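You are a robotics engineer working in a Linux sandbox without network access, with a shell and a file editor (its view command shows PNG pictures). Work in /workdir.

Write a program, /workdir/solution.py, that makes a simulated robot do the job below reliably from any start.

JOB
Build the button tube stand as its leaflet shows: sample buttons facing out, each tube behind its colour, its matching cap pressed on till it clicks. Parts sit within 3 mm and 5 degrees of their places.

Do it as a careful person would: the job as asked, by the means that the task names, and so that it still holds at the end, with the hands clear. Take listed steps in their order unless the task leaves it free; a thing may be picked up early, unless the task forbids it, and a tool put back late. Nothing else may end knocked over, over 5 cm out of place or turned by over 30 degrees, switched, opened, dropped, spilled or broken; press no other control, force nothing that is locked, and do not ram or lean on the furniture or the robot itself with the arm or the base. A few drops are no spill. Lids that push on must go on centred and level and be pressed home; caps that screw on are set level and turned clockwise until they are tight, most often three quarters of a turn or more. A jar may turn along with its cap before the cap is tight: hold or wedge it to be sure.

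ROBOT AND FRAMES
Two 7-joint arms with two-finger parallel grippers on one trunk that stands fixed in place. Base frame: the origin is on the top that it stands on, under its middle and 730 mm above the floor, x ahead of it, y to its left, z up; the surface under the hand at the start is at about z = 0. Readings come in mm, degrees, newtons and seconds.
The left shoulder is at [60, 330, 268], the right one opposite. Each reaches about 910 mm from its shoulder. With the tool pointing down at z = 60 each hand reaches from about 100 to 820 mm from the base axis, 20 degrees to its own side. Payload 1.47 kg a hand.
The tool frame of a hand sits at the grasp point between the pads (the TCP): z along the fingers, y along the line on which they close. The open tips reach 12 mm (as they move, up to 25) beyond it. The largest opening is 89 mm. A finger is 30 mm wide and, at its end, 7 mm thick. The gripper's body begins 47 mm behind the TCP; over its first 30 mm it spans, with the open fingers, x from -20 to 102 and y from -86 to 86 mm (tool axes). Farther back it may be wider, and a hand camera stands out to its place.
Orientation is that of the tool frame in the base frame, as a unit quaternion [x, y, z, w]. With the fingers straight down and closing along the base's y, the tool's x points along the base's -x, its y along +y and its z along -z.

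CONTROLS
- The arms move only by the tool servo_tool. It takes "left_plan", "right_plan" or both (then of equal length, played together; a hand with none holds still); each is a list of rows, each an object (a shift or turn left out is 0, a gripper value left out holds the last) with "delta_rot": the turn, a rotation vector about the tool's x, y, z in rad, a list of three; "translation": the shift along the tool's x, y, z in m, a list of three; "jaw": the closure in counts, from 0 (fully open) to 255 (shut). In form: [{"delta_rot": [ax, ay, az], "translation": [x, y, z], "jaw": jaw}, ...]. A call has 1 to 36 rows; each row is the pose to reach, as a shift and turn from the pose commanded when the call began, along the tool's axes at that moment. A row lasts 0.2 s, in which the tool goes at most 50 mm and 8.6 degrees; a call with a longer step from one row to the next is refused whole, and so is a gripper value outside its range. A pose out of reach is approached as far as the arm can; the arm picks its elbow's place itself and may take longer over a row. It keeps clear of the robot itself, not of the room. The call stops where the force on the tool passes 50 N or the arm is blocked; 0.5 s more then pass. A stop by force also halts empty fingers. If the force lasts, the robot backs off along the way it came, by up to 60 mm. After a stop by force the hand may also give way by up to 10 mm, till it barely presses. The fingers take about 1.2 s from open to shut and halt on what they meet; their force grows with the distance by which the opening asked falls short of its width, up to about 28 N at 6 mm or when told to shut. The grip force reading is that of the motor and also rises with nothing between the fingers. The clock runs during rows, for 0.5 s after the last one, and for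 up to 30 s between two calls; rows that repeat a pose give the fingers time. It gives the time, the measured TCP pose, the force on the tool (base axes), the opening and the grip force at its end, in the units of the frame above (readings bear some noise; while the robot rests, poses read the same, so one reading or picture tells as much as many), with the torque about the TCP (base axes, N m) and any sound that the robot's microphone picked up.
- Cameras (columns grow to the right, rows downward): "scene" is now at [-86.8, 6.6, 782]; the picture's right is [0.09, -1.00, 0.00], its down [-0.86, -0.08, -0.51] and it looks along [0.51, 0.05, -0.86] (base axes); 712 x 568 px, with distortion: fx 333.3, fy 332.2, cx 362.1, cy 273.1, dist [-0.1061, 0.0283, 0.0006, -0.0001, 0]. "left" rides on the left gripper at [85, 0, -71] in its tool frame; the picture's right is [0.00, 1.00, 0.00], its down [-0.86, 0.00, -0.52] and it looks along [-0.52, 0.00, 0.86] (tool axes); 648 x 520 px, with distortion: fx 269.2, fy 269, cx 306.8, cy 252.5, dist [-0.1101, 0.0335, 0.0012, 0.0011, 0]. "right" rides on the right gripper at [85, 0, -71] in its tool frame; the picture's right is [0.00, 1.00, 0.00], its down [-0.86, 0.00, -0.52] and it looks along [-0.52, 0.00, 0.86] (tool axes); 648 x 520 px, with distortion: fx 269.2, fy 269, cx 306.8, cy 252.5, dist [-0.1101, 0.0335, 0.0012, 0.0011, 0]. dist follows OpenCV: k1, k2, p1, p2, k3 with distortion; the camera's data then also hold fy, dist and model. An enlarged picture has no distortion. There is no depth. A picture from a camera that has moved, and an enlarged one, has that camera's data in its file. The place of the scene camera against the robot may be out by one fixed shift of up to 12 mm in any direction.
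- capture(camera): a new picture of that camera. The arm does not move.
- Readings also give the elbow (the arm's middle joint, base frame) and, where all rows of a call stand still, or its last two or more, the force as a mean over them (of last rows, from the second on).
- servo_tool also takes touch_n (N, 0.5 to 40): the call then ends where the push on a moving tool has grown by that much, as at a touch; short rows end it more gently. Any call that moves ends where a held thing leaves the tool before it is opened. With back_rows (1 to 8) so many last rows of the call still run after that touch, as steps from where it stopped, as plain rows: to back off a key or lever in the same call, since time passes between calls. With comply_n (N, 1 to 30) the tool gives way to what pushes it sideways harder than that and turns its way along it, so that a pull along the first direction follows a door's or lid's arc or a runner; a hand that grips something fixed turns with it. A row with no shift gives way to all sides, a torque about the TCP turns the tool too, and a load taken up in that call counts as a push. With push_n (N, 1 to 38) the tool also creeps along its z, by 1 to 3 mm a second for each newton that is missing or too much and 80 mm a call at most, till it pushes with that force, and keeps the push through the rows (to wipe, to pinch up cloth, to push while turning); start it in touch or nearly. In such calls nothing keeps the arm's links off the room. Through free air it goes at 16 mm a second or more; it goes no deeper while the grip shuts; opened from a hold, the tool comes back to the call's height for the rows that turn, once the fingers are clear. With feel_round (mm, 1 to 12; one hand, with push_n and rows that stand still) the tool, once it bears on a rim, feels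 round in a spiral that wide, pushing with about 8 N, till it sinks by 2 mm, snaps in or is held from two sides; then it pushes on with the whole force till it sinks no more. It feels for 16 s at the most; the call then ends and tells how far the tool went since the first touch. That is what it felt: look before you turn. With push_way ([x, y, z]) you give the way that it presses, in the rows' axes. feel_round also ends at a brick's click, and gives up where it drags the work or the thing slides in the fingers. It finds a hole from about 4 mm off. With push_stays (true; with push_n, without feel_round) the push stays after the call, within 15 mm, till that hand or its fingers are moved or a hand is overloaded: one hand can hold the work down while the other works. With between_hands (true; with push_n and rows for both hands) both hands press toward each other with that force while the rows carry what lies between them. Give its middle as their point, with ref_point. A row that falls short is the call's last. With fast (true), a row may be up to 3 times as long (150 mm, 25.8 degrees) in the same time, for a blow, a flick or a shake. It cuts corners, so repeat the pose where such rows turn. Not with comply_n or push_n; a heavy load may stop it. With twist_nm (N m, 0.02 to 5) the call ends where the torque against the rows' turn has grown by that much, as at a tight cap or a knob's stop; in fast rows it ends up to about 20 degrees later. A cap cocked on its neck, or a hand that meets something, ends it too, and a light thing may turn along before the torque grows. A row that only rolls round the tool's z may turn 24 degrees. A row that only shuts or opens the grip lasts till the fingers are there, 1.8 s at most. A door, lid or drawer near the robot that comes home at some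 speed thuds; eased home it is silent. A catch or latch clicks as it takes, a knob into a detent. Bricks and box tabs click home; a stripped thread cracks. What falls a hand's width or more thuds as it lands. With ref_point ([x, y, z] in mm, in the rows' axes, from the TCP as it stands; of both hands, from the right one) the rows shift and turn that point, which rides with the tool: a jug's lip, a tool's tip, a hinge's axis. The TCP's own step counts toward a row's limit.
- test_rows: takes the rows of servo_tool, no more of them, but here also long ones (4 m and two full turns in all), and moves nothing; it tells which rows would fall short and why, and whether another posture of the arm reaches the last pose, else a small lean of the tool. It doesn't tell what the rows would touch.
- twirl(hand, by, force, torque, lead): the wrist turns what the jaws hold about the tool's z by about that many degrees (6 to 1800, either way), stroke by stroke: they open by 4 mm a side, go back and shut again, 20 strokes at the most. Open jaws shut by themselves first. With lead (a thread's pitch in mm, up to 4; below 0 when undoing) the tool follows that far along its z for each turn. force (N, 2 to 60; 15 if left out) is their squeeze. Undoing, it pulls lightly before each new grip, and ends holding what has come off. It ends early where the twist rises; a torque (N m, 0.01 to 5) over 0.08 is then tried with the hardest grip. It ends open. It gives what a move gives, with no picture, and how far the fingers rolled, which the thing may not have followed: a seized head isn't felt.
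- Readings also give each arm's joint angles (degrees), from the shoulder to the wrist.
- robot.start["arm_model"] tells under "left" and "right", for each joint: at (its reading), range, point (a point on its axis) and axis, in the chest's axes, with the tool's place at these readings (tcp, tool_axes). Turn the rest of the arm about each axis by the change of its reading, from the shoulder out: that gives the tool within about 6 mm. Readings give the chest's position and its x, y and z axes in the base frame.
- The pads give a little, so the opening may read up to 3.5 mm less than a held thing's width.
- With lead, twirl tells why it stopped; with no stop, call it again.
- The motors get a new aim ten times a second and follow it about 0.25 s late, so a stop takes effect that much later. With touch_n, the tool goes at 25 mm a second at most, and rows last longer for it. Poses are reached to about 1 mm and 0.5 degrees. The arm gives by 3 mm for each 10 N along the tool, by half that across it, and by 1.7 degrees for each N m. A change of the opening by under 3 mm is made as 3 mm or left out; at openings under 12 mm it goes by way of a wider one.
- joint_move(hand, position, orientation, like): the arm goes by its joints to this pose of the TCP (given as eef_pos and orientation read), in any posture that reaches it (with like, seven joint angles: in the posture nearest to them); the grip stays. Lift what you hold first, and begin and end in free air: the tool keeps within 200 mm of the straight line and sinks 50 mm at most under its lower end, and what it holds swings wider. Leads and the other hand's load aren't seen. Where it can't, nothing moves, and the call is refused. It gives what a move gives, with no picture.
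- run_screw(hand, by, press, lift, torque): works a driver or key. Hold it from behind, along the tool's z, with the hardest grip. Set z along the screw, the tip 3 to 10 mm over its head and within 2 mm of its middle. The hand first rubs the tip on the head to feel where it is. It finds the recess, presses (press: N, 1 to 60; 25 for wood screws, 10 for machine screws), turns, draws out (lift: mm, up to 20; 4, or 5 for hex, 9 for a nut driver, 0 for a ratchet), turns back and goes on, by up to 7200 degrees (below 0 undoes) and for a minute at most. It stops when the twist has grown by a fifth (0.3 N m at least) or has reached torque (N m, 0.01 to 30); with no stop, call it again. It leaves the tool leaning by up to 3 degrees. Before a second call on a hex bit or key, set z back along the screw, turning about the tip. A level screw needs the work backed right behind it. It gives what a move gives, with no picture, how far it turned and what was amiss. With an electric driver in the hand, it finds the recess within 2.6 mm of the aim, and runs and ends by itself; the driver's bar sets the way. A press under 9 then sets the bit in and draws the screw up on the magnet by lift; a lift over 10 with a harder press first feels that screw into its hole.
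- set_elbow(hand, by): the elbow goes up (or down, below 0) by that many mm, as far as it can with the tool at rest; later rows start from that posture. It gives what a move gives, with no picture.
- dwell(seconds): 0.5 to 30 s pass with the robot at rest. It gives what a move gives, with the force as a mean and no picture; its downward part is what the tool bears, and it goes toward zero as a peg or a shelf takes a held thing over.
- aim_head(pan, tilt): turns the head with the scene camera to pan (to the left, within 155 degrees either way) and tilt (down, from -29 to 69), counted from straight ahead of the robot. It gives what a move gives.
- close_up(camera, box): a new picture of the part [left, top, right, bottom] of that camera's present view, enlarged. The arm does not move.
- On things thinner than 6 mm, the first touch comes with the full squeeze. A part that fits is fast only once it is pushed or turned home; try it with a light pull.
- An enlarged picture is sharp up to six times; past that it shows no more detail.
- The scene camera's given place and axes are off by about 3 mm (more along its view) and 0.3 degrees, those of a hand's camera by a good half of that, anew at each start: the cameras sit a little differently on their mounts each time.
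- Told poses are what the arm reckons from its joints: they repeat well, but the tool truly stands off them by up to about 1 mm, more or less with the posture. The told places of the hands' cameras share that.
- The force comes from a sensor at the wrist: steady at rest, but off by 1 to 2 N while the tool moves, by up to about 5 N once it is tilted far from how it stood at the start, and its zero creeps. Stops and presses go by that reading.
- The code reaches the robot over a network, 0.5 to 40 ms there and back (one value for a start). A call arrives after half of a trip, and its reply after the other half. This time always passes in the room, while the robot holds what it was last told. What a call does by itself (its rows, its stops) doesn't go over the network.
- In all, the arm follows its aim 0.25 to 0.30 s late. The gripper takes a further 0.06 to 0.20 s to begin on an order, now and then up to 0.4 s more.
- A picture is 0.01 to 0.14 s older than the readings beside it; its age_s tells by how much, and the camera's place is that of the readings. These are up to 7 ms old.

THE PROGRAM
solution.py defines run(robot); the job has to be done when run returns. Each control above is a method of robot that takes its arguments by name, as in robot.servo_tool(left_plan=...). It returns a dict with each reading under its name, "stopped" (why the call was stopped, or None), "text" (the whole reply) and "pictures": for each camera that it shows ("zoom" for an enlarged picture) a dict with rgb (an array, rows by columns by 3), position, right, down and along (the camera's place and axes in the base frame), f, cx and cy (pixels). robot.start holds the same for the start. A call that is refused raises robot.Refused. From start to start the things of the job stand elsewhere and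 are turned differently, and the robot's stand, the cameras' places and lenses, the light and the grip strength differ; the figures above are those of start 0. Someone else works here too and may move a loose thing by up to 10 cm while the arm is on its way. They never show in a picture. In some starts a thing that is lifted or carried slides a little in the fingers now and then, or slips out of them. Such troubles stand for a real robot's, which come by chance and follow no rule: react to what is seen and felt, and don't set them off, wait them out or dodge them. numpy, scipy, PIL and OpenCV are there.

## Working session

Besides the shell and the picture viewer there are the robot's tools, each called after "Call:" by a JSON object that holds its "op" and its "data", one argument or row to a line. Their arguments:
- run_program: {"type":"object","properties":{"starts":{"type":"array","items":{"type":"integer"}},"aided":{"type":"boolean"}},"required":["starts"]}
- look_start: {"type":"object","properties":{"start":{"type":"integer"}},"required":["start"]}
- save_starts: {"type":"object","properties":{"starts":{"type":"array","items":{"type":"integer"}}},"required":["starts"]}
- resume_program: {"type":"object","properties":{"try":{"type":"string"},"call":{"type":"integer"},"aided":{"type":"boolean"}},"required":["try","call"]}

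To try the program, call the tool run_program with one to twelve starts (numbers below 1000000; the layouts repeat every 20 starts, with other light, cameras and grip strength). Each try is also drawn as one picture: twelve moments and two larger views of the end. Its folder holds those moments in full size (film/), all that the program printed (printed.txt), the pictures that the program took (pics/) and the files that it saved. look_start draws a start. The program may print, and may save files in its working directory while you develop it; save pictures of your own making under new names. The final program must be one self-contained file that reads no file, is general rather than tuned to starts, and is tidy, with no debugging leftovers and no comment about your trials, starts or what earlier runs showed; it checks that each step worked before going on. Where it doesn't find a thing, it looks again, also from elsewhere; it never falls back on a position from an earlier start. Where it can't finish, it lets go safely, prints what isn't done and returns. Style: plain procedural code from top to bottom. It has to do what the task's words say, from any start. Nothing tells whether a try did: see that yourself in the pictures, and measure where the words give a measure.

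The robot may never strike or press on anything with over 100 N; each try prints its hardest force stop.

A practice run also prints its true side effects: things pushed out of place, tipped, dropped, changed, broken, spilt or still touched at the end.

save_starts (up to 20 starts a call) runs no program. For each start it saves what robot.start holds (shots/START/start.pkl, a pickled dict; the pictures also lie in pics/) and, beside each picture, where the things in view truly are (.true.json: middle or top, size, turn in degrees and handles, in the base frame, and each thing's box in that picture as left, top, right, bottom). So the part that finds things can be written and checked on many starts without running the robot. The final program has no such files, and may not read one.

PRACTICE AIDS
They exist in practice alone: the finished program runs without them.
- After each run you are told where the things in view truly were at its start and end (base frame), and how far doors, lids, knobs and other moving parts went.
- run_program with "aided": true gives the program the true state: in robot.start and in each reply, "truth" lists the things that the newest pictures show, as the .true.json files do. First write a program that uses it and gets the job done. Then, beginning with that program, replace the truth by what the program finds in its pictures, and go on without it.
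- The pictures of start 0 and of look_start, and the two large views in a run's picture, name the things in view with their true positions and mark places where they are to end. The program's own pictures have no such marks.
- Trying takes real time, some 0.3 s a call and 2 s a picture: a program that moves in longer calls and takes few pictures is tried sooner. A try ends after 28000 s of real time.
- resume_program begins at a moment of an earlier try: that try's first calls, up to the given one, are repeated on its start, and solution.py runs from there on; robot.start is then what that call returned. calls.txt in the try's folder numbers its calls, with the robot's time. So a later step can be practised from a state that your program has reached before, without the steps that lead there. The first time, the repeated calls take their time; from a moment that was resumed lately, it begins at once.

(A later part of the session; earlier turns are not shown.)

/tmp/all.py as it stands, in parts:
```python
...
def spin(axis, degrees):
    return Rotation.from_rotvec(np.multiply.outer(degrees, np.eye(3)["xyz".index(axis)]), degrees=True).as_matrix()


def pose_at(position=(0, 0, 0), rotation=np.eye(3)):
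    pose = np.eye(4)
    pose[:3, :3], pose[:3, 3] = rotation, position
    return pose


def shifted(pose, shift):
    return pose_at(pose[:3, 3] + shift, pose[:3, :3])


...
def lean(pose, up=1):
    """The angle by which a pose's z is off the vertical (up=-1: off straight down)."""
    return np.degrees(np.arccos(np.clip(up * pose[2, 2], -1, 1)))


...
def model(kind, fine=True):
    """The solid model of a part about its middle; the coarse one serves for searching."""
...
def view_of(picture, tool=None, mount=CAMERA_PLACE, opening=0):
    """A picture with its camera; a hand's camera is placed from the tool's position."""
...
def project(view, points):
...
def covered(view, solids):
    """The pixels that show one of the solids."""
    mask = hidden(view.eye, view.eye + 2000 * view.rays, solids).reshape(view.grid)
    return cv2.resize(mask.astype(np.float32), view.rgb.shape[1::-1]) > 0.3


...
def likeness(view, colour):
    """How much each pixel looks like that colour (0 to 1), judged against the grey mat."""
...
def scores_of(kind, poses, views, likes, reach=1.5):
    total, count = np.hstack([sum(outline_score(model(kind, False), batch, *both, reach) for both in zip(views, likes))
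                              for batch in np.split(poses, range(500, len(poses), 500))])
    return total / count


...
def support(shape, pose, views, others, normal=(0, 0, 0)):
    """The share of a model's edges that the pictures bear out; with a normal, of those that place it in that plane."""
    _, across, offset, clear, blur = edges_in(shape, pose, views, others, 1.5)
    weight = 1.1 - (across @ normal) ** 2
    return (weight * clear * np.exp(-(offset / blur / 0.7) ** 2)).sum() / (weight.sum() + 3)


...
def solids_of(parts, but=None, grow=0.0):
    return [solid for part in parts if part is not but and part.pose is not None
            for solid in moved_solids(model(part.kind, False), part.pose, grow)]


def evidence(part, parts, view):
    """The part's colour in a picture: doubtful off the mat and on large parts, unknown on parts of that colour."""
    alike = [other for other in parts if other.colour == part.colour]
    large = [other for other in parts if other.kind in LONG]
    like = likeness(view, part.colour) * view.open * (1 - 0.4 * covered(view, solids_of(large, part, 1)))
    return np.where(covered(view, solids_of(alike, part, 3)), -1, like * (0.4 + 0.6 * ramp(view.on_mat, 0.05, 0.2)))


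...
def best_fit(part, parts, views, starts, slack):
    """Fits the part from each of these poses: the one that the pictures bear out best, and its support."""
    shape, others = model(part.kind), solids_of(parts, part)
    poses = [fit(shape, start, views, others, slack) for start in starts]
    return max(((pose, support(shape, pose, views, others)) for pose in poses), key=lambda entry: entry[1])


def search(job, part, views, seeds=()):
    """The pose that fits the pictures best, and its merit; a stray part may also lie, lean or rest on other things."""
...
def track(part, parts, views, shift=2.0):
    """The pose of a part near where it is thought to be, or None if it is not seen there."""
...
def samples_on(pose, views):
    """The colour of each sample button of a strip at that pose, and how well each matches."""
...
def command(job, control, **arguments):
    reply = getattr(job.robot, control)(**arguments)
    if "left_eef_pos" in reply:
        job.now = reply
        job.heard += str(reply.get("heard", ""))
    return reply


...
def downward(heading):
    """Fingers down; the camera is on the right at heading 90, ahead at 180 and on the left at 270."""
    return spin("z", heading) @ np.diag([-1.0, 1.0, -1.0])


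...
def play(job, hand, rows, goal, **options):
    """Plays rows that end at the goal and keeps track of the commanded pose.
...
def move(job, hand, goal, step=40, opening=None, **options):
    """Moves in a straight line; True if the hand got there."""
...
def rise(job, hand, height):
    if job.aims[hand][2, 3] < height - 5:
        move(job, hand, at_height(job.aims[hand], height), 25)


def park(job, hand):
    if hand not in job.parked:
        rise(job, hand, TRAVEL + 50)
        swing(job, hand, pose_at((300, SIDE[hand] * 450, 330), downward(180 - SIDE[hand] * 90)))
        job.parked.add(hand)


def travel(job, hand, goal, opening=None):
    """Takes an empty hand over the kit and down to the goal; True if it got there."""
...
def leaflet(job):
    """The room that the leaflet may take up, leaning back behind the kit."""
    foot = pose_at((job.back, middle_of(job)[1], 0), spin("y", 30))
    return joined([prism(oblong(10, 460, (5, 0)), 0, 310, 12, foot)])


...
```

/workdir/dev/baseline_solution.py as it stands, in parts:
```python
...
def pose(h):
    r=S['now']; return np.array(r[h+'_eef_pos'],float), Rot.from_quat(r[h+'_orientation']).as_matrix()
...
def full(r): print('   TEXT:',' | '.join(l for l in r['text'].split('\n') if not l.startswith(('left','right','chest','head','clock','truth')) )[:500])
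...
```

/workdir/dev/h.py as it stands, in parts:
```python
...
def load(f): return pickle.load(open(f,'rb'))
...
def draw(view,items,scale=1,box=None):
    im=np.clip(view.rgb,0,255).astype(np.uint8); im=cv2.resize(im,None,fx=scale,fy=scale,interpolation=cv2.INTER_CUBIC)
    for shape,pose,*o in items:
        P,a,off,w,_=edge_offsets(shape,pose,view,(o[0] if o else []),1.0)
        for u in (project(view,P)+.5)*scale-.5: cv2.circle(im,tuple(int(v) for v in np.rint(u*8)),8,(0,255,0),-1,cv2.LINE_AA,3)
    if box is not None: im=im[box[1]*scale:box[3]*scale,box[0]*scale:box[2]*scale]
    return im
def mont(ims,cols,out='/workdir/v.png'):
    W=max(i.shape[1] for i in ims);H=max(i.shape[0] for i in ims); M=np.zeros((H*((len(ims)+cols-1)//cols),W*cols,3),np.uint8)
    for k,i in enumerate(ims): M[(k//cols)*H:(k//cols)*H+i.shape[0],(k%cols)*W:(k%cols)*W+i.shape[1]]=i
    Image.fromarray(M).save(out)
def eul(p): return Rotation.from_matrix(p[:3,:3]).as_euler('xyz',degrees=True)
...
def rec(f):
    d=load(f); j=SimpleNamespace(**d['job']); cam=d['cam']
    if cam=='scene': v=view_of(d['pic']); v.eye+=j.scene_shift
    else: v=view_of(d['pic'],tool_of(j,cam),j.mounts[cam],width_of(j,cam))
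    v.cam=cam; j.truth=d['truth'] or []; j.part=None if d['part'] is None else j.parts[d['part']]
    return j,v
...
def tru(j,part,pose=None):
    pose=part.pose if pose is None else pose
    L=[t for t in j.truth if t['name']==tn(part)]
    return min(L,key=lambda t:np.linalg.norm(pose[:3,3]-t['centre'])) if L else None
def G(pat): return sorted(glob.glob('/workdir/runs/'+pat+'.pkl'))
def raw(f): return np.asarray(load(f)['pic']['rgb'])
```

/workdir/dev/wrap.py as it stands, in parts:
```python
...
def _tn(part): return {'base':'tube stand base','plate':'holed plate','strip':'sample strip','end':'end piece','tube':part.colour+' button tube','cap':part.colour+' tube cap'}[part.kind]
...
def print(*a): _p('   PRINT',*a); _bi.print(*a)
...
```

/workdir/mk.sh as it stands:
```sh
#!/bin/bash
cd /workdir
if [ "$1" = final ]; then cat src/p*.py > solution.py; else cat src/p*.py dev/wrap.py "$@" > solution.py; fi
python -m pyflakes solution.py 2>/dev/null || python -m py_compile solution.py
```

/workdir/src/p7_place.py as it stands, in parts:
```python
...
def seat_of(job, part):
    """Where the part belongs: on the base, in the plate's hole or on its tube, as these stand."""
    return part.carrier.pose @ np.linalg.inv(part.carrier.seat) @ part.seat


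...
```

```bash
cd /workdir && python dev/lg.py runs/021_start*; for s in 31 33; do echo "##### $s"; awk '/INJECT/{f=1} /== blue tube/{f=0} f' runs/021_start$s/log.txt | cut -c1-230 | sed 's/J \[[^]]*\]//' | head -18; done; echo; awk '/== sample strip/{f=1} f' runs/021_start34/log.txt | sed 's/J \[[^]]*\]//' | cut -c1-200 | head -90
```

```text
#### runs/021_start31
#### runs/021_start32
#### runs/021_start33
#### runs/021_start34
sample strip: SLIP x S0.40@[476,0,10] e[2,0,-3] t107.4/119 PICKFAIL S0.43@[476,1,10] e[2,0,-3] t106.6/119 PICKFAIL S0.45@[470,3,37] e[-2,3,21] t42.5/119 <<REFUSd>> <<126 lstopped in row 13 (left hand): the arm was blocked (hand on >> <<127 lstopped in row 3 (left hand): the arm was blocked (hand on s>> PICKFAIL S0.57@[470,2,37] e[-2,2,21] t43.2/119 <<REFUSd>> <<143 lstopped in row 23 (left hand): the arm was blocked (hand on >> <<144 lstopped in row 3 (left hand): the arm was blocked (hand on s>> PICKFAIL <<145 lstopped (left hand): the arm was blocked (hand on something >> <<REFUSd>> <<150 lstopped (left hand): the arm was blocked; the commanded pose>> <<157 lstopped (left hand): the arm was blocked; the commanded pose>> S0.56@[470,2,37] e[-2,2,21] t43.7/119 <<REFUSd>> <<159 lstopped in row 13 (left hand): the arm was blocked; the comm>> <<160 lstopped in row 3 (left hand): the arm was blocked (hand on s>> PICKFAIL S0.56@[471,1,36] e[-2,1,20] t44.4/119 <<REFUSd>> <<175 lstopped in row 22 (left hand): the arm was blocked; the comm>> <<176 lstopped in row 2 (left hand): the arm was blocked (hand on s>> PICKFAIL <<177 lstopped (left hand): the arm was blocked (hand on something >> <<182 lstopped (left hand): the force on the tool passed its limit >> S0.58@[471,0,36] e[-2,0,20] t45.3/119 <<REFUSd>> <<191 rstopped in row 22 (right hand): the arm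 was blocked (forearm>> <<192 rstopped in row 2 (right hand): the arm was blocked (forearm >> PICKFAIL <<193 rstopped (right hand): the arm was blocked; the commanded pos>> S0.58@[471,0,36] e[-1,0,19] t47.3/119
#### runs/021_start35
#### runs/021_start36
end piece: RIM OK
#### runs/021_start37
#### runs/021_start38
sample strip: RIM OK
##### 31
   INJECT [-1.5 -1.5  0.3]
  74 r 129.1 servo at [ 242.3 -201.8  111.7] hd 89.7 ln 0.1 F [0.4, 0.4, -0.5] w 10.4  {'touch_n': 4}  
  75 r 131.3 servo at [ 241.9 -201.1   79.8] hd 90.2 ln 0.1 F [0.6, 0.3, 0.7] w 10.4  {'touch_n': 4} stopped in row 2 (right hand): the force on the tool changed by as muc 
  76 r 132.8 servo at [ 246.5 -199.9   93.8] hd 89.6 ln 12.7 F [0.6, 0.0, -0.1] w 10.4    
  77 r 133.7 servo at [ 246.  -200.2   86.6] hd 89.6 ln 12.5 F [1.0, 0.1, 0.5] w 10.4  {'touch_n': 8}  
  78 r 134.5 servo at [ 242.3 -199.8   85.3] hd 89.5 ln 12.9 F [2.4, -0.8, -0.2] w 10.4  {'touch_n': 8}  
  79 r 135.5 servo at [ 252.4 -200.2   81.1] hd 89.9 ln 4.1 F [2.2, 0.4, 0.2] w 10.4  {'touch_n': 8}  
  80 r 136.4 servo at [ 251.8 -207.7   81. ] hd 90.0 ln 4.3 F [1.0, 2.9, -0.4] w 10.4  {'touch_n': 8}  
  81 r 137.8 servo at [ 252.3 -205.5   68.1] hd 90.0 ln 0.2 F [-0.5, 1.2, -0.7] w 10.4  {'touch_n': 8}  
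  82 r 138.8 servo at [ 252.8 -205.6   68. ] hd 90.0 ln 0.5 F [0.4, 0.3, 0.0] w 14.4    
  83 r 139.9 servo at [ 252.8 -205.9  113.2] hd 90.0 ln 0.0 F [0.1, 0.3, 0.0] w 14.4    
   pic 84 019_sample_strip_set_in_right
   track holed plate sup 0.89 moved [-1.34 -5.56 -0.  ] err [-0.11  0.27 -0.  ] yaw -0.09 tilt 0.0/0
   check sample strip True err [ 0.89  1.35 -0.  ] yaw -0.09 tilt 0.0/0
  85 r 141.6 servo at [ 251.6 -205.3  204.8] hd 90.2 ln 0.2 F [0.5, 0.0, 0.0] w 14.4    
  86 r 147.8 joint at [ 300.  -450.2  330.3] hd 270.0 ln 0.2 F [0.3, 0.3, -0.1] w 14.4    
##### 33
   INJECT [-1.5 -1.5  0.3]
  79 l 146.4 servo at [192.5  -0.8 111.2] hd 90.2 ln 0.0 F [0.2, -0.1, -0.5] w 10.5  {'touch_n': 4}  
  80 l 148.6 servo at [193.3  -1.5  79.2] hd 90.2 ln 0.0 F [0.2, -0.2, 0.7] w 10.5  {'touch_n': 4} stopped in row 2 (left hand): the force on the tool changed by as much 
  81 l 149.6 servo at [195.5   0.9  93.2] hd 89.7 ln 12.6 F [0.1, -0.2, -0.3] w 10.5    
  82 l 150.5 servo at [195.5   0.8  85.9] hd 88.9 ln 12.5 F [0.1, -0.1, -0.2] w 10.5  {'touch_n': 8}  
  83 l 151.4 servo at [192.1   0.2  84.8] hd 90.0 ln 12.7 F [2.1, -0.5, -0.6] w 10.5  {'touch_n': 8}  
  84 l 152.5 servo at [201.5   0.1  80.8] hd 89.6 ln 3.8 F [1.7, 0.0, 0.1] w 10.8  {'touch_n': 8}  
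  85 l 153.4 servo at [202.3  -5.9  80.4] hd 90.1 ln 4.5 F [0.6, 2.8, 0.0] w 10.5  {'touch_n': 8}  
  86 l 154.5 servo at [203.   -6.2  67.4] hd 90.1 ln 0.2 F [-1.1, 2.4, -0.3] w 10.5  {'touch_n': 8}  
  87 l 155.5 servo at [203.4  -6.9  67.5] hd 90.1 ln 0.2 F [-0.1, -0.3, 0.4] w 14.3    
  88 l 156.7 servo at [203.4  -6.1 113.1] hd 90.1 ln 0.3 F [0.0, -0.2, -0.2] w 14.3    
   pic 89 019_sample_strip_set_in_left
   track holed plate sup 0.93 moved [-0.74 -7.5   0.  ] err [-0.22 -0.15 -0.  ] yaw 0.12 tilt 0.0/0
   check sample strip True err [ 0.78  0.75 -0.  ] yaw 0.12 tilt 0.0/0
  90 l 158.4 servo at [203.6  -5.8 205.3] hd 90.1 ln 0.3 F [0.1, -0.3, -0.1] w 14.3    
  91 l 161.1 joint at [300.  450.1 330.4] hd 89.9 ln 0.1 F [0.1, -0.1, 0.0] w 14.3    

== sample strip
  68 r 127.9 servo at [252.5  -0.4 205.1] hd 89.8 ln 0.3 F [-0.1, -0.2, -0.2] w 66.4    
  69 r 133.8 joint at [ 299.8 -450.   330. ] hd 269.9 ln 0.1 F [-0.2, 0.1, 0.3] w 66.4    
  70 l 136.8 joint at [437.8   0.7 206.3] hd 90.2 ln 0.3 F [-0.3, 0.7, 0.6] w 26.0    
  71 l 137.7 servo at [437.7   1.  156.1] hd 90.2 ln 0.3 F [-0.6, 0.2, 0.2] w 29.9    
  72 l 141.7 servo at [437.5  -0.3  90.9] hd 90.2 ln 0.3 F [-0.4, 0.3, 0.4] w 29.9  {'touch_n': 6}  
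   pic 73 017_sample_strip_pick_left
   track sample strip sup 0.81 moved [-0.42 -9.47  0.  ] err [-0.49 -9.19  0.  ] yaw -0.04 tilt 0.0/0
  74 l 142.7 servo at [437.6  -9.7  89.9] hd 89.8 ln 0.5 F [-0.3, 0.4, 0.2] w 29.9    
  75 l 144.7 servo at [437.7  -8.5  55.8] hd 89.8 ln 0.4 F [-0.2, 0.5, 0.6] w 29.9  {'touch_n': 6}  
  76 l 146.1 servo at [437.6  -9.   55.9] hd 89.8 ln 0.3 F [-0.3, 0.6, 0.5] w 10.3    
  77 l 147.6 servo at [437.7  -9.7 140.8] hd 89.8 ln 0.3 F [-0.3, 0.2, 0.2] w 0.0   stopped in row 5 (left hand): the held thing left the tool; the comman 
   PRINT The sample strip slipped out
  79 l 150.3 servo at [437.6  -9.7 140.7] hd 89.8 ln 0.1 F [-0.2, 0.3, 0.1] w 14.7    
  80 l 151.5 servo at [437.8  -9.6 186.2] hd 89.9 ln 0.3 F [-0.2, 0.5, 0.0] w 14.7    
   !! set_in sample strip False
   check sample strip False err [-233.87    0.07   10.  ] yaw -0.04 tilt 0.0/0
  81 l 152.4 servo at [437.8  -9.7 205.8] hd 89.9 ln 0.3 F [-0.5, 0.4, 0.0] w 14.7    
  82 l 154.7 joint at [299.6 450.1 330.7] hd 90.1 ln 0.1 F [-0.3, 0.3, 0.2] w 14.7    
  83 r 158.8 joint at [279.7   0.9 220.3] hd 180.1 ln 0.3 F [-0.3, -0.3, 0.0] w 66.4    
  84 r 160.0 servo at [280.   -0.4 220.2] hd 180.1 ln 0.3 F [-0.2, -0.4, 0.1] w 88.4    
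   pic 85 018_sample_strip_build_in_right
   track holed plate sup 0.88 moved [0.3  0.97 0.  ] err [-0.57  0.01  0.  ] yaw -0.02 tilt 0.0/0
  86 r 163.2 servo at [440.3  25.6 220. ] hd 270.0 ln 0.1 F [0.2, -0.3, 0.5] w 88.4    
   pic 87 019_sample_strip_relocate_right
  88 r 166.3 servo at [475.4  -9.7 220. ] hd 180.0 ln 0.3 F [-0.2, 0.1, 0.0] w 88.4    
   pic 89 020_sample_strip_relocate_right
  90 r 169.4 servo at [439.8 -45.2 219.5] hd 90.1 ln 0.1 F [-0.2, -0.2, 0.3] w 88.4    
   pic 91 021_sample_strip_relocate_right
  92 r 175.0 joint at [ 299.9 -450.   329.9] hd 269.8 ln 0.0 F [-0.3, 0.2, -0.1] w 88.4    
   pic 93 022_sample_strip_relocate_scene
   search sample strip merit 0.40 (array([475.67,  -0.09,   9.63]), array([179.04,  72.63, 179.27])) err [ 2.26 -0.1  -3.46] yaw -0.73 tilt 107.4/119
   !! relocate sample strip True
   !! found_in_seat sample strip False
   grip (False, np.float64(58.0), np.float64(0.0), np.float64(-22.7))
  94 r 187.8 joint at [493.2 -75.4 204.9] hd 90.4 ln 17.4 F [-0.1, -0.3, 0.3] w 88.4    
  95 r 188.8 servo at [493.1 -75.5 155.5] hd 90.3 ln 17.5 F [0.0, -0.1, 0.3] w 58.3    
  96 r 190.7 servo at [493.1 -75.5 130.2] hd 90.2 ln 17.4 F [-0.6, 0.0, 0.0] w 58.3  {'touch_n': 6} stopped in row 2 (right hand): the force on the tool changed by as muc 
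   !! pick sample strip False
   !! take sample strip False
  97 r 191.5 servo at [493.  -75.6 154.8] hd 90.3 ln 17.5 F [-0.1, -0.3, 0.0] w 58.3    
  98 r 194.5 servo at [280.    0.6 219.9] hd 180.0 ln 0.1 F [-0.3, -0.7, 0.3] w 88.4    
   pic 99 023_sample_strip_build_in_right
   track holed plate sup 0.86 moved [-0.12  0.02  0.  ] err [-0.69  0.03  0.  ] yaw 0.02 tilt 0.0/0
  100 r 197.7 servo at [476.   35.  219.8] hd 270.1 ln 0.3 F [-0.1, 0.2, 0.1] w 88.4    
   pic 101 024_sample_strip_relocate_right
  102 r 200.8 servo at [499.8   0.1 220.5] hd 180.0 ln 0.3 F [-0.3, 0.0, 0.2] w 88.4    
   pic 103 025_sample_strip_relocate_right
  104 r 204.0 servo at [475.6 -34.8 220.2] hd 90.2 ln 0.0 F [0.0, -0.4, 0.0] w 88.4    
   pic 105 026_sample_strip_relocate_right
  106 r 209.6 joint at [ 300.4 -449.7  329.7] hd 270.1 ln 0.2 F [-0.5, -0.1, 0.0] w 88.4    
   pic 107 027_sample_strip_relocate_scene
   search sample strip merit 0.43 (array([475.71,   0.51,   9.76]), array([179.83,  73.4 , 179.86])) err [ 2.28  0.5  -3.32] yaw -0.14 tilt 106.6/119
   !! relocate sample strip True
   !! found_in_seat sample strip False
   grip (False, np.float64(58.0), np.float64(0.0), np.float64(-22.7))
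  108 l 219.0 joint at [492.1 -99.9 205. ] hd 89.9 ln 16.4 F [-0.2, 0.3, 0.7] w 14.7    
  109 l 220.2 servo at [492.2 -99.8 154.5] hd 90.1 ln 16.8 F [-0.4, 0.0, 0.3] w 58.3    
  110 l 222.7 servo at [492.  -99.4 115. ] hd 90.0 ln 16.7 F [0.0, 0.6, -0.4] w 58.3  {'touch_n': 6} stopped in row 2 (left hand): the force on the tool changed by as much 
   !! pick sample strip False
   !! take sample strip False
  111 l 224.1 servo at [492.3 -99.4 205.3] hd 89.9 ln 16.7 F [-0.3, 0.6, -0.2] w 58.3    
  112 l 226.7 joint at [299.7 450.3 330. ] hd 89.9 ln 0.2 F [-0.3, 0.2, 0.3] w 58.3    
  113 r 230.8 joint at [280.2   0.5 219.8] hd 179.8 ln 0.2 F [0.1, -0.3, 0.3] w 88.4    
  114 r 231.6 servo at [280.3   0.6 219.8] hd 179.9 ln 0.1 F [-0.2, 0.0, 0.1] w 88.4    
   pic 115 028_sample_strip_build_in_right
   track holed plate sup 0.87 moved [ 0.26 -0.12  0.  ] err [-0.43 -0.1   0.  ] yaw 0.02 tilt 0.0/0
  116 r 236.0 joint at [ 299.7 -449.8  329.8] hd 269.8 ln 0.2 F [-0.2, -0.3, 0.1] w 88.4    
  117 l 238.1 joint at [476.1 -36.  220.1] hd 90.0 ln 0.4 F [-0.1, 0.5, 0.2] w 58.3    
  118 l 239.7 servo at [475.3 -34.5 220.4] hd 90.0 ln 0.2 F [-0.4, 0.5, 0.2] w 88.4    
   pic 119 029_sample_strip_relocate_left
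  120 l 242.8 servo at [500.    0.8 220.2] hd 180.0 ln 0.3 F [-0.3, 0.4, 0.4] w 88.4    
   pic 121 030_sample_strip_relocate_left
  122 l 245.8 servo at [475.6  35.3 220.2] hd 270.1 ln 0.4 F [-0.3, 0.1, 0.1] w 88.4    
   pic 123 031_sample_strip_relocate_left
  124 l 251.4 joint at [300.3 449.8 330.5] hd 90.2 ln 0.2 F [-0.4, 0.5, 0.4] w 88.4    
   pic 125 032_sample_strip_relocate_scene
   search sample strip merit 0.45 (array([470.16,   2.93,  37.07]), array([  0.65, -42.5 , 179.65])) err [-2.36  2.92 20.71] yaw -0.35 tilt 42.5/119
   !! relocate sample strip True
   !! found_in_seat sample strip False
   grip (True, 30, np.float64(71.5), np.float64(15.7))
   REFUSED joint_move it found no way there; nothing moved
  126 l 262.4 servo at [484.4  33.8 216.1] hd 90.0 ln 40.0 F [-0.2, 0.3, 0.4] w 88.4   stopped in row 13 (left hand): the arm was blocked (hand on something  
  127 l 263.3 servo at [493.9  23.4 195.8] hd 89.9 ln 41.0 F [-0.3, 0.5, 0.5] w 30.4   stopped in row 3 (left hand): the arm was blocked (hand on something o 
   !! pick sample strip False
   !! take sample strip False
  128 l 264.1 servo at [493.4  23.8 205.1] hd 90.0 ln 40.9 F [-0.5, 0.5, 0.1] w 29.9    
  129 l 266.8 joint at [300. 450. 330.] hd 90.2 ln 0.2 F [-0.5, 0.4, 0.3] w 29.9    
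  130 r 270.9 joint at [280.5   1.3 220.1] hd 180.0 ln 0.3 F [0.0, -0.5, 0.0] w 88.4    
  131 r 271.7 servo at [280.4   1.  219.9] hd 180.1 ln 0.3 F [0.0, -0.5, -0.1] w 88.4    
```

View /workdir/runs/021_start34/film.png

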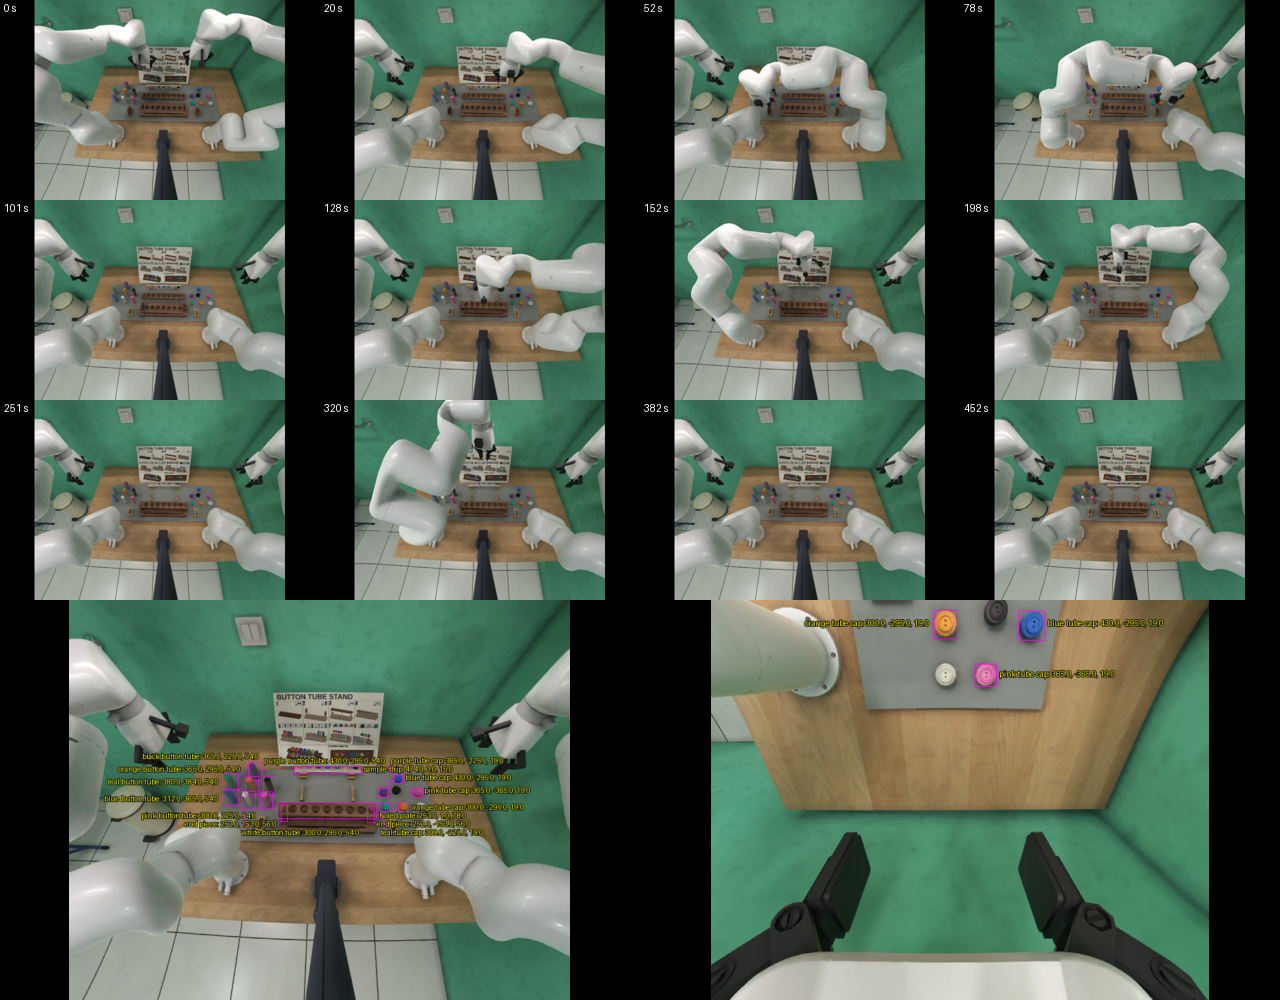

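```bash
cd /workdir && grep -B2 "left the tool" runs/0{11,12,13,14,15,16,19,20,21}_start*/log.txt 2>/dev/null | grep -v '^--' | sed 's/J \[[^]]*\]//; s/F \[[^]]*\]//; s/runs\///; s/\/log.txt//' | cut -c1-150 | tail -45; cd dev; cat > t45.py <<'E'
from h import *
F=G('021_start34/017*')+G('021_start34/019*')+G('021_start34/020*')+G('021_start34/021*')+G('021_start34/022*')
ims=[cv2.resize(raw(f),(648,520)) for f in F]
j,v=rec(F[0]); p=track(j.strip,j.parts,[v]); print((p-j.strip.pose)[:3,3])
for dy in range(-12,13,2):
    q=shifted(j.strip.pose,(0,dy,0)); print(dy,round(scores_of('strip',q[None],[v],[likeness(v,'white')])[0],3),round(support(model('strip'),q,[v],solids_of(j.parts,j.strip)),3))
ims.append(draw(v,[(model('strip'),j.strip.pose,v.hand)]))
mont(ims,3)
E
python t45.py
```

```text
011_start6-r 70.8 [ 488. -200.   56.] at [ 488.3 -200.2   56.2] [  0.24   0.08 -90.  ]  M [-0.03, 0.04, 0.0] w 30.5 0.1  E [ 172 -305  543]  
011_start6-r 72.1  at [ 488.3 -200.2   56.1] [  0.24   0.08 -90.  ]  M [0.01, 0.07, 0.0] w 10.4 28.2  E [ 172 -305  543]  {'left_mean force': [-0.1, -
011_start6:r 73.4 [ 488. -200.  150.] at [ 488.  -200.3  126.5] [ -0.24  -0.08 -90.  ]  M [-0.02, -0.01, 0.0] w 0.0 20.4  E [ 130 -312  557] stopped i
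011_start6:   !! LOST? sample strip stopped in row 4 (right hand): the held thing left the tool; the commanded pose is now the measured one None
012_start13-l 81.1  at [437.2  -0.3  55.5] [-0.08 -0.24 90.32]  M [-0.03, -0.06, 0.02] w 10.5 28.1  E [176 230 523]  
012_start13-l 82.7 [438.   0. 150.] at [437.8   0.8 150.2] [-0.24  0.24 90.32]  M [0.02, -0.01, 0.01] w 10.5 28.3  E [141 262 546]  
012_start13:l 84.6 [203.8   0.  150. ] at [280.3   1.4 150.4] [ 0.08 -0.08 89.84]  M [0.02, -0.02, 0.01] w 0.0 20.6  E [ 61 316 565] stopped in row 7 
012_start13:   !! LOST? sample strip stopped in row 7 (left hand): the held thing left the tool; the commanded pose is now the measured one thud
012_start2-l 190.6  at [364.5 295.3  99.2] [ 0.   -0.32 89.68]  M [-0.01, 0.04, 0.0] w 28.1 24.7  E [ 17 355 561]  
012_start2-l 192.4 [365. 295. 210.] at [365.  294.7 210.2] [-0.24  0.08 90.16]  M [0.02, 0.05, 0.0] w 28.1 24.9  E [-45 373 543]  
012_start2:l 194.2 [246.5 115.9 210. ] at [264.8 144.6 210.3] [-0.41 -0.07 92.11]  M [0.01, 0.04, 0.01] w 0.0 15.4  E [-73 396 526] stopped in row 7 (
012_start2:   !! LOST? orange button tube stopped in row 7 (left hand): the held thing left the tool; the commanded pose is now the measured one thud
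012_start2-l 236.9  at [365.4 225.   99.8] [-0.4  -0.08 89.6 ]  M [0.01, 0.0, 0.01] w 28.1 25.3  E [ 32 340 564]  
012_start2-l 238.6 [365. 225. 210.] at [364.9 225.7 210.9] [ 0.    0.   90.16]  M [0.01, 0.05, -0.01] w 28.1 24.6  E [-27 361 551]  
012_start2:l 240.2 [ 257.5 -123.9  210. ] at [319.7  77.2 210. ] [-0.08  0.08 91.13]  M [0.06, 0.05, -0.01] w 0.0 18.6  E [  5 344 560] stopped in row
012_start2:   !! LOST? black button tube stopped in row 6 (left hand): the held thing left the tool; the commanded pose is now the measured one thud
012_start5-l 135.3  at [349.7 274.6 100.3] [-0.24 -0.08 89.84]  M [-0.05, -0.04, 0.0] w 27.9 27.7  E [ -3 327 559]  
012_start5-l 137.1 [350. 275. 210.] at [349.  275.4 209.9] [ 0.   -0.16 89.92]  M [-0.08, -0.04, -0.01] w 27.9 27.6  E [-65 329 538]  
012_start5:l 138.2 [302. 128. 210.] at [323.3 189.3 210.3] [-0.16 -0.16 90.08]  M [-0.05, 0.04, 0.0] w 0.0 15.3  E [-68 336 537] stopped in row 4 (lef
012_start5:   !! LOST? pink button tube stopped in row 4 (left hand): the held thing left the tool; the commanded pose is now the measured one thud
012_start8-l 100.3 [438.   0.  56.] at [437.7   0.7  56.2] [ 0.16 -0.   90.16]  M [-0.05, 0.04, 0.01] w 30.5 0.1  E [175 231 524]  
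012_start8-l 101.7  at [437.5   0.4  56. ] [-0.41 -0.08 90.16]  M [-0.08, 0.09, 0.0] w 10.5 28.4  E [174 231 524]  
012_start8:l 103.0 [438.   0. 150.] at [438.6  -0.  140.5] [-0.08  0.08 90.16]  M [0.02, 0.0, 0.01] w 0.0 20.9  E [145 257 544] stopped in row 5 (left
012_start8:   !! LOST? sample strip stopped in row 5 (left hand): the held thing left the tool; the commanded pose is now the measured one None
014_start17-  20 l 41.8 servo at [ 221.9 -244.7   75.1] hd 181.4 ln 0.2  w 11.8    
014_start17-  21 l 42.8 servo at [ 221.9 -245.   110.3] hd 181.4 ln 0.1  w 11.8    
014_start17:  22 l 44.2 servo at [ 208.7 -154.6  110.8] hd 180.2 ln 0.3  w 0.0   stopped in row 4 (left hand): the held thing left the tool; the comma
021_start34-  75 l 144.7 servo at [437.7  -8.5  55.8] hd 89.8 ln 0.4  w 29.9  {'touch_n': 6}  
021_start34-  76 l 146.1 servo at [437.6  -9.   55.9] hd 89.8 ln 0.3  w 10.3    
021_start34:  77 l 147.6 servo at [437.7  -9.7 140.8] hd 89.8 ln 0.3  w 0.0   stopped in row 5 (left hand): the held thing left the tool; the comman 
[-0.42 -9.47  0.  ]
-12 0.809 0.557
-10 0.773 0.538
-8 0.816 0.531
-6 0.814 0.532
-4 0.81 0.55
-2 0.795 0.532
0 0.807 0.527
2 0.803 0.546
4 0.801 0.543
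6 0.799 0.538
8 0.8 0.539
10 0.81 0.541
12 0.82 0.544
```

View /workdir/v.png

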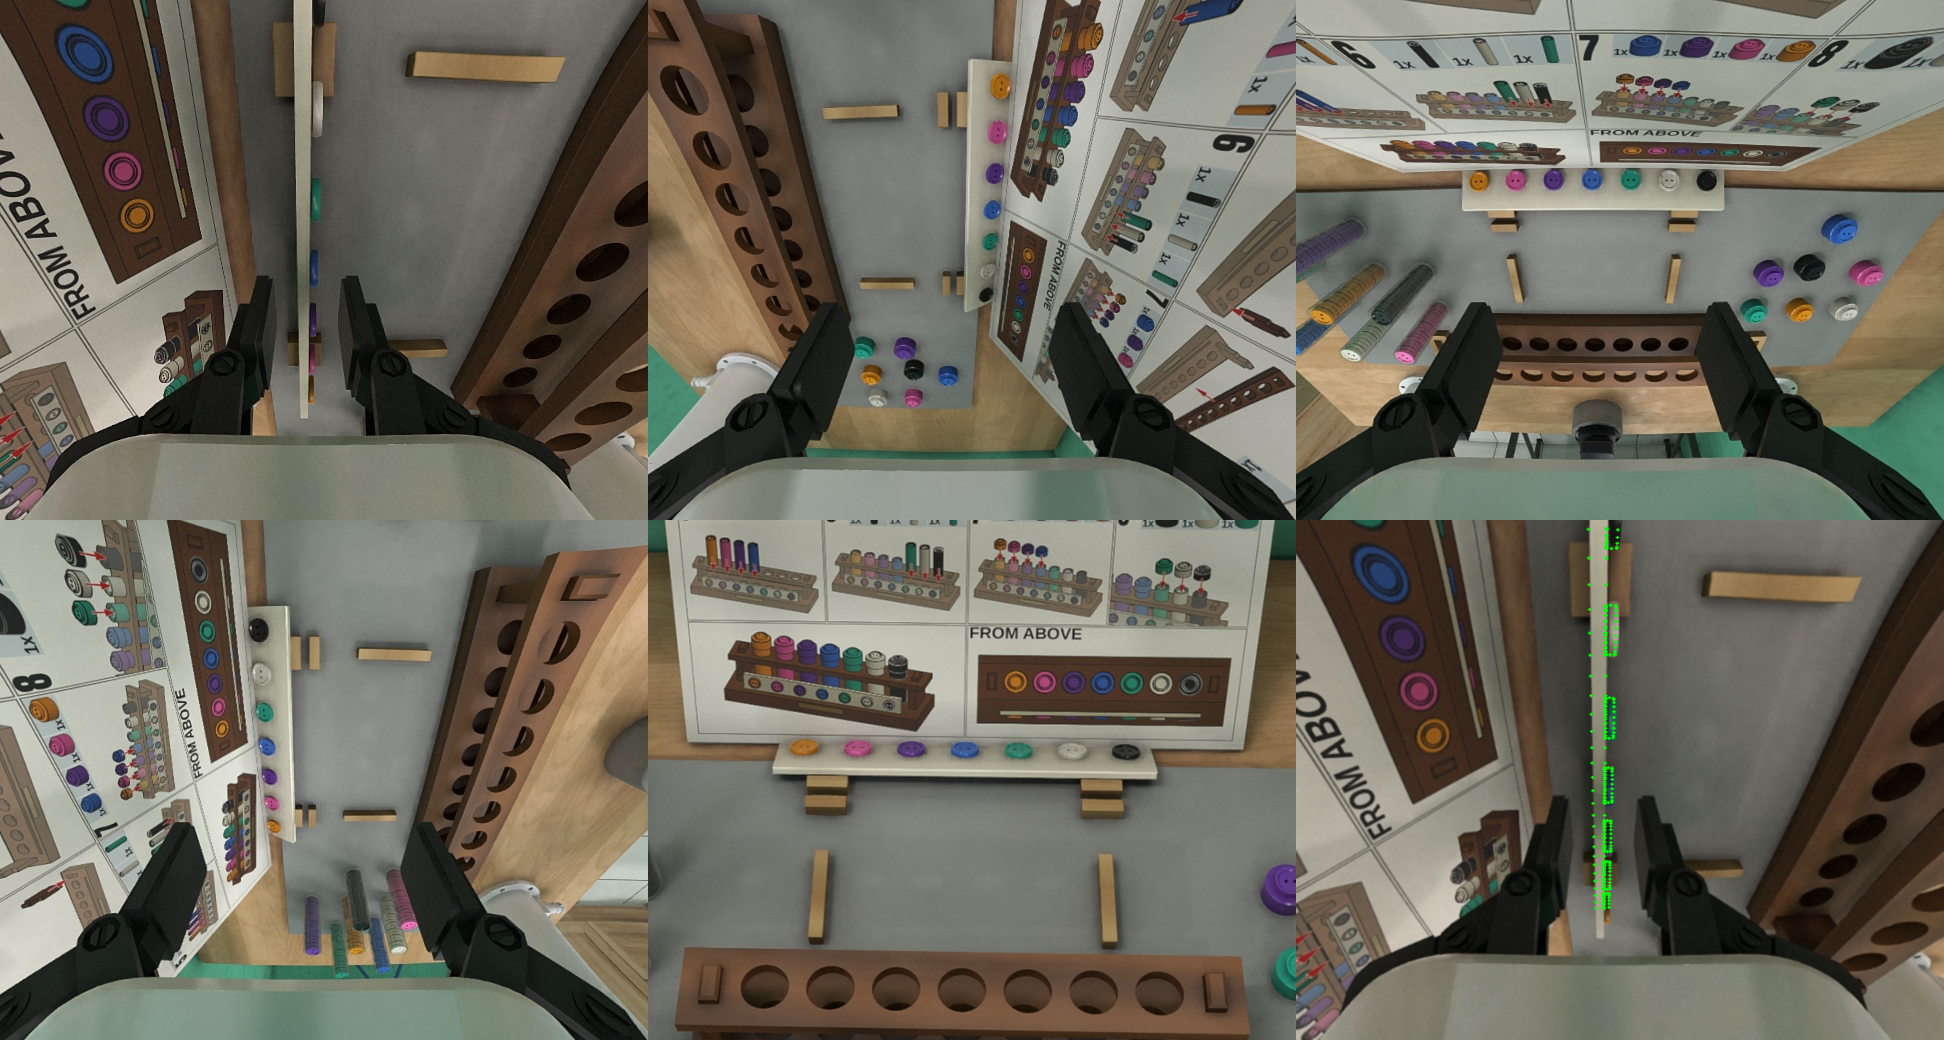

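```bash
cd /workdir && sed -n 88,96p runs/021_start34/calls.txt | cut -c1-150; cat > dev/res.py <<'E'

# ======== resume helper
def resumed(robot,f):
    d=_pk.load(open(f,'rb')); job=SimpleNamespace(**d['job']); job.robot=robot
    job.now=robot.dwell(seconds=0.5); _D['job']=job; _D['index']=d['part']; _D['tag']='r'
    job.scene=view_of(robot.capture(camera='scene')['pictures']['scene'])
    return job,job.parts[d['part']]
def tshow(job,part,tag=''):
    r=command(job,'close_up',camera='scene',box=[float(v) for v in np.r_[project(job.scene,job.base.pose[:3,3]+(120,0,0))-[130,80],project(job.scene,job.base.pose[:3,3]+(120,0,0))+[130,80]]])
    _bi.print(tag,[(t['centre'],t['yaw'],t['tilt']) for t in r['truth'] if t['name']==_tn(part)])
E
python - <<'E'
import pickle,base64,zlib
d=pickle.load(open('/workdir/runs/021_start34/022_sample_strip_relocate_scene.pkl','rb')); d['pic']=None
open('/workdir/dev/state.py','w').write("import base64,io\n_STATE=%r\nopen('state.bin','wb').write(base64.b64decode(_STATE))\n"%base64.b64encode(pickle.dumps(d)))
E
cat > dev/xP.py <<'E'
def run(robot):
    job,part=resumed(robot,'state.bin')
    hand='left'
    tool=pose_at((468,20,20+24),spin('y',-10)@downward(90))
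    travel(job,hand,shifted(tool,(0,0,40)),0)
    move(job,hand,shifted(tool,(0,0,-10)),20,touch_n=4)
    for k in range(3):
        a=job.aims[hand]; way=np.array([-15,0,0])@a[:3,:3]
        rows=[{'translation':list(way*s/1000)} for s in np.arange(1,11)/10]
        play(job,hand,rows,shifted(a,(-15,0,0)),push_n=5)
    rise(job,hand,155); park(job,hand); tshow(job,part)
E
./mk.sh dev/res.py dev/state.py dev/xP.py
```

```text
88 166.3 s servo_tool
89 166.3 s capture
90 169.4 s servo_tool
91 169.4 s capture
92 175.0 s joint_move
93 175.0 s close_up
94 187.8 s joint_move
95 188.8 s servo_tool
96 190.7 s servo_tool
```

Call:
{"op": "resume_program", "data": {
  "try": "021_start34",
  "call": 93,
  "aided": true
}}

```text
start 34: the program ran to its end; ended at 198 s after 13 calls; force stops 0; side effects: none; picture: runs/022_start34/film.png
truly, at the start (base frame, mm): holed plate middle [355.0, 0.0, 26.0], turned -90.0 degrees; sample strip middle [438.0, 0.0, 31.0], turned -90.0 degrees; end piece middle [220.0, 245.0, 45.0], turned -90.0 degrees; end piece middle [220.0, -245.0, 45.0], turned -90.0 degrees; orange button tube middle [365.0, 295.0, 54.0], turned -90.0 degrees; pink button tube middle [300.0, 225.0, 54.0], turned -90.0 degrees; purple button tube middle [430.0, 295.0, 54.0], turned -90.0 degrees; blue button tube middle [312.0, 365.0, 54.0], turned 165.0 degrees; teal button tube middle [380.0, 384.0, 54.0], turned -56.0 degrees; white button tube middle [300.0, 295.0, 54.0], turned -90.0 degrees; black button tube middle [365.0, 225.0, 54.0], turned -90.0 degrees; orange tube cap middle [300.0, -295.0, 19.0], turned -90.0 degrees; pink tube cap middle [365.0, -365.0, 19.0], turned -90.0 degrees; purple tube cap middle [365.0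, -225.0, 19.0], turned -90.0 degrees; blue tube cap middle [430.0, -295.0, 19.0], turned -90.0 degrees; teal tube cap middle [300.0, -225.0, 19.0], turned -90.0 degrees
truly, at the end (base frame, mm): holed plate middle [253.0, 1.0, 78.0], turned -90.0 degrees; sample strip middle [479.0, -1.0, 13.0], turned -90.0 degrees; end piece middle [252.0, 153.0, 56.0], turned -90.0 degrees; end piece middle [252.0, -153.0, 56.0], turned -90.0 degrees; orange button tube middle [365.0, 295.0, 54.0], turned -90.0 degrees; pink button tube middle [300.0, 225.0, 54.0], turned -90.0 degrees; purple button tube middle [430.0, 295.0, 54.0], turned -90.0 degrees; blue button tube middle [312.0, 365.0, 54.0], turned 165.0 degrees; teal button tube middle [380.0, 384.0, 54.0], turned -56.0 degrees; white button tube middle [300.0, 295.0, 54.0], turned -90.0 degrees; black button tube middle [365.0, 225.0, 54.0], turned -90.0 degrees; orange tube cap middle [300.0, -295.0, 19.0], turned -90.0 degrees; pink tube cap middle [365.0, -365.0, 19.0], turned -90.0 degrees; purple tube cap middle [365.0, -225.0, 19.0], turned -90.0 degrees; blue tube cap middle [430.0, -295.0, 19.0], turned -90.0 degrees; teal tube cap middle [300.0, -225.0, 19.0], turned -90.0 degrees
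 [([479.0, -1.0, 13.0], -90.0, 112)]
```

```bash
cd /workdir && sed 's/J \[[^]]*\]//' runs/022_start34/log.txt | cut -c1-190; cd dev; python - <<'E'
from h import *
Image.fromarray(raw(G('022_start34/*scene')[-1])).save('/workdir/v.png')
E
```

```text
  1 l 178.3 joint at [468.   19.1 204.6] hd 89.9 ln 9.9 F [-0.7, 0.8, 0.3] w 14.7    
  2 l 179.3 servo at [468.2  19.8 154.7] hd 89.9 ln 9.8 F [-0.5, 0.5, 1.1] w 0.0    
  3 l 182.7 servo at [468.3  19.7  84.7] hd 89.9 ln 9.9 F [-0.2, 0.7, 0.5] w 0.0  {'touch_n': 6}  
  4 l 185.3 servo at [468.2  19.3  43.6] hd 89.9 ln 9.9 F [-0.3, 0.5, 0.1] w 0.0  {'touch_n': 4} stopped in row 3 (left hand): the force on the tool changed by as much 
  5 l 187.9 servo at [454.7  20.   39.2] hd 89.9 ln 10.2 F [0.5, 0.1, 2.7] w 0.0  {'push_n': 5}  
  6 l 190.5 servo at [440.8  19.6  33.5] hd 90.0 ln 10.1 F [0.5, 0.4, 2.0] w 0.0  {'push_n': 5}  
  7 l 193.1 servo at [428.7  19.4  33.3] hd 90.2 ln 10.5 F [4.1, 1.1, 7.1] w 0.0  {'push_n': 5}  
  8 l 194.7 servo at [425.5  20.5 151.5] hd 89.9 ln 10.1 F [-0.6, 0.3, 0.4] w 0.0    
  9 l 195.8 servo at [425.6  19.9 205.6] hd 90.0 ln 10.1 F [-0.4, 0.7, 0.0] w 0.0    
  10 l 198.1 joint at [300.2 450.  330.2] hd 90.0 ln 0.3 F [-0.5, 0.3, 0.6] w 0.0    
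   pic 11 001_r_tshow_scene
```

View /workdir/v.png

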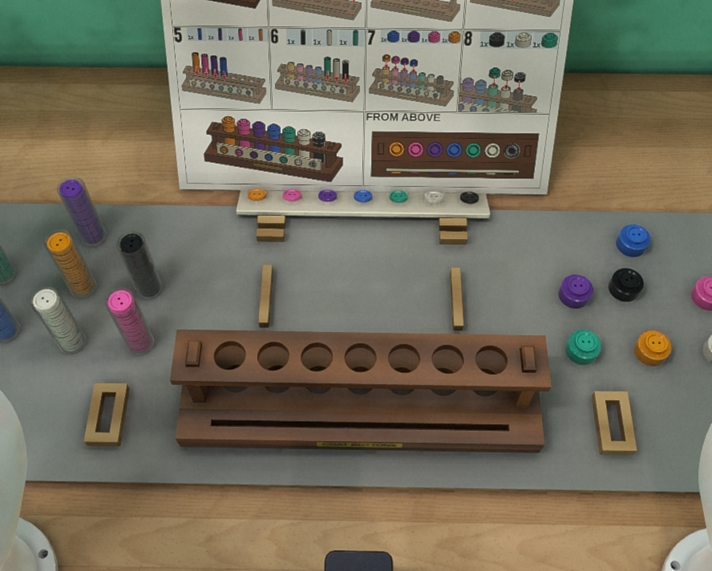

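```bash
cd /workdir/dev && cat > t46.py <<'E'
from h import *
F=G('021_start34/*strip_relocate*')[8:12]
R=[rec(f) for f in F]; j=R[-1][0]; views=[v for _,v in R]; part=j.part
for v in views: v.open &= ~covered(v, leaflet(j).solids)
t=tru(j,part); print(t['centre'],t['tilt'],j.back)
likes=[evidence(part,j.parts,v) for v in views]
T=pose_at(t['centre'],spin('y',t['tilt']))@pose_at((2,0,0))
t0=time.time(); pose,m=search(j,part,views,[part.pose,seat_of(j,part)]); print(time.time()-t0,m)
ims=[]
for p in (pose,T):
    q,s=best_fit(part,j.parts,views,[p],np.full(6,3))
    print(p[:3,3],eul(p),q[:3,3],f'{lean(q):.1f} share {s:.2f} score',scores_of('strip',np.array([p,q]),views,likes),samples_on(q,views))
    for v in views:
        u=project(v,pose[:3,3]).astype(int)
        ims.append(cv2.resize(draw(v,[(model('strip'),q,solids_of(j.parts,part))],1),(480,390)))
ims+=[cv2.resize(np.dstack([np.uint8(np.clip(l,0,1)*255)]*2+[np.uint8(255*~v.open)]),(480,390)) for l,v in zip(likes,views)]
mont(ims,4)
E
python t46.py
```

```text
[474.0, 0.0, 15.0] 119 489.93386043476
8.069995403289795 0.44689181321299437
[470.16   2.93  37.07] [  0.65 -42.5  179.65] [470.36   2.2   36.86] 43.4 share 0.45 score [0.51 0.5 ] (['blue', 'purple', 'pink', 'orange', 'black', 'white', 'teal'], array([0., 0., 0., 0., 0., 0., 0.]))
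[473.03   0.    13.25] [180.  61. 180.] [474.66  -0.13  12.86] 118.3 share 0.55 score [0.33 0.25] (['black', 'white', 'teal', 'blue', 'purple', 'pink', 'orange'], array([0.93, 0.67, 0.97, 1.05, 1.01, 0.97, 0.93]))
```

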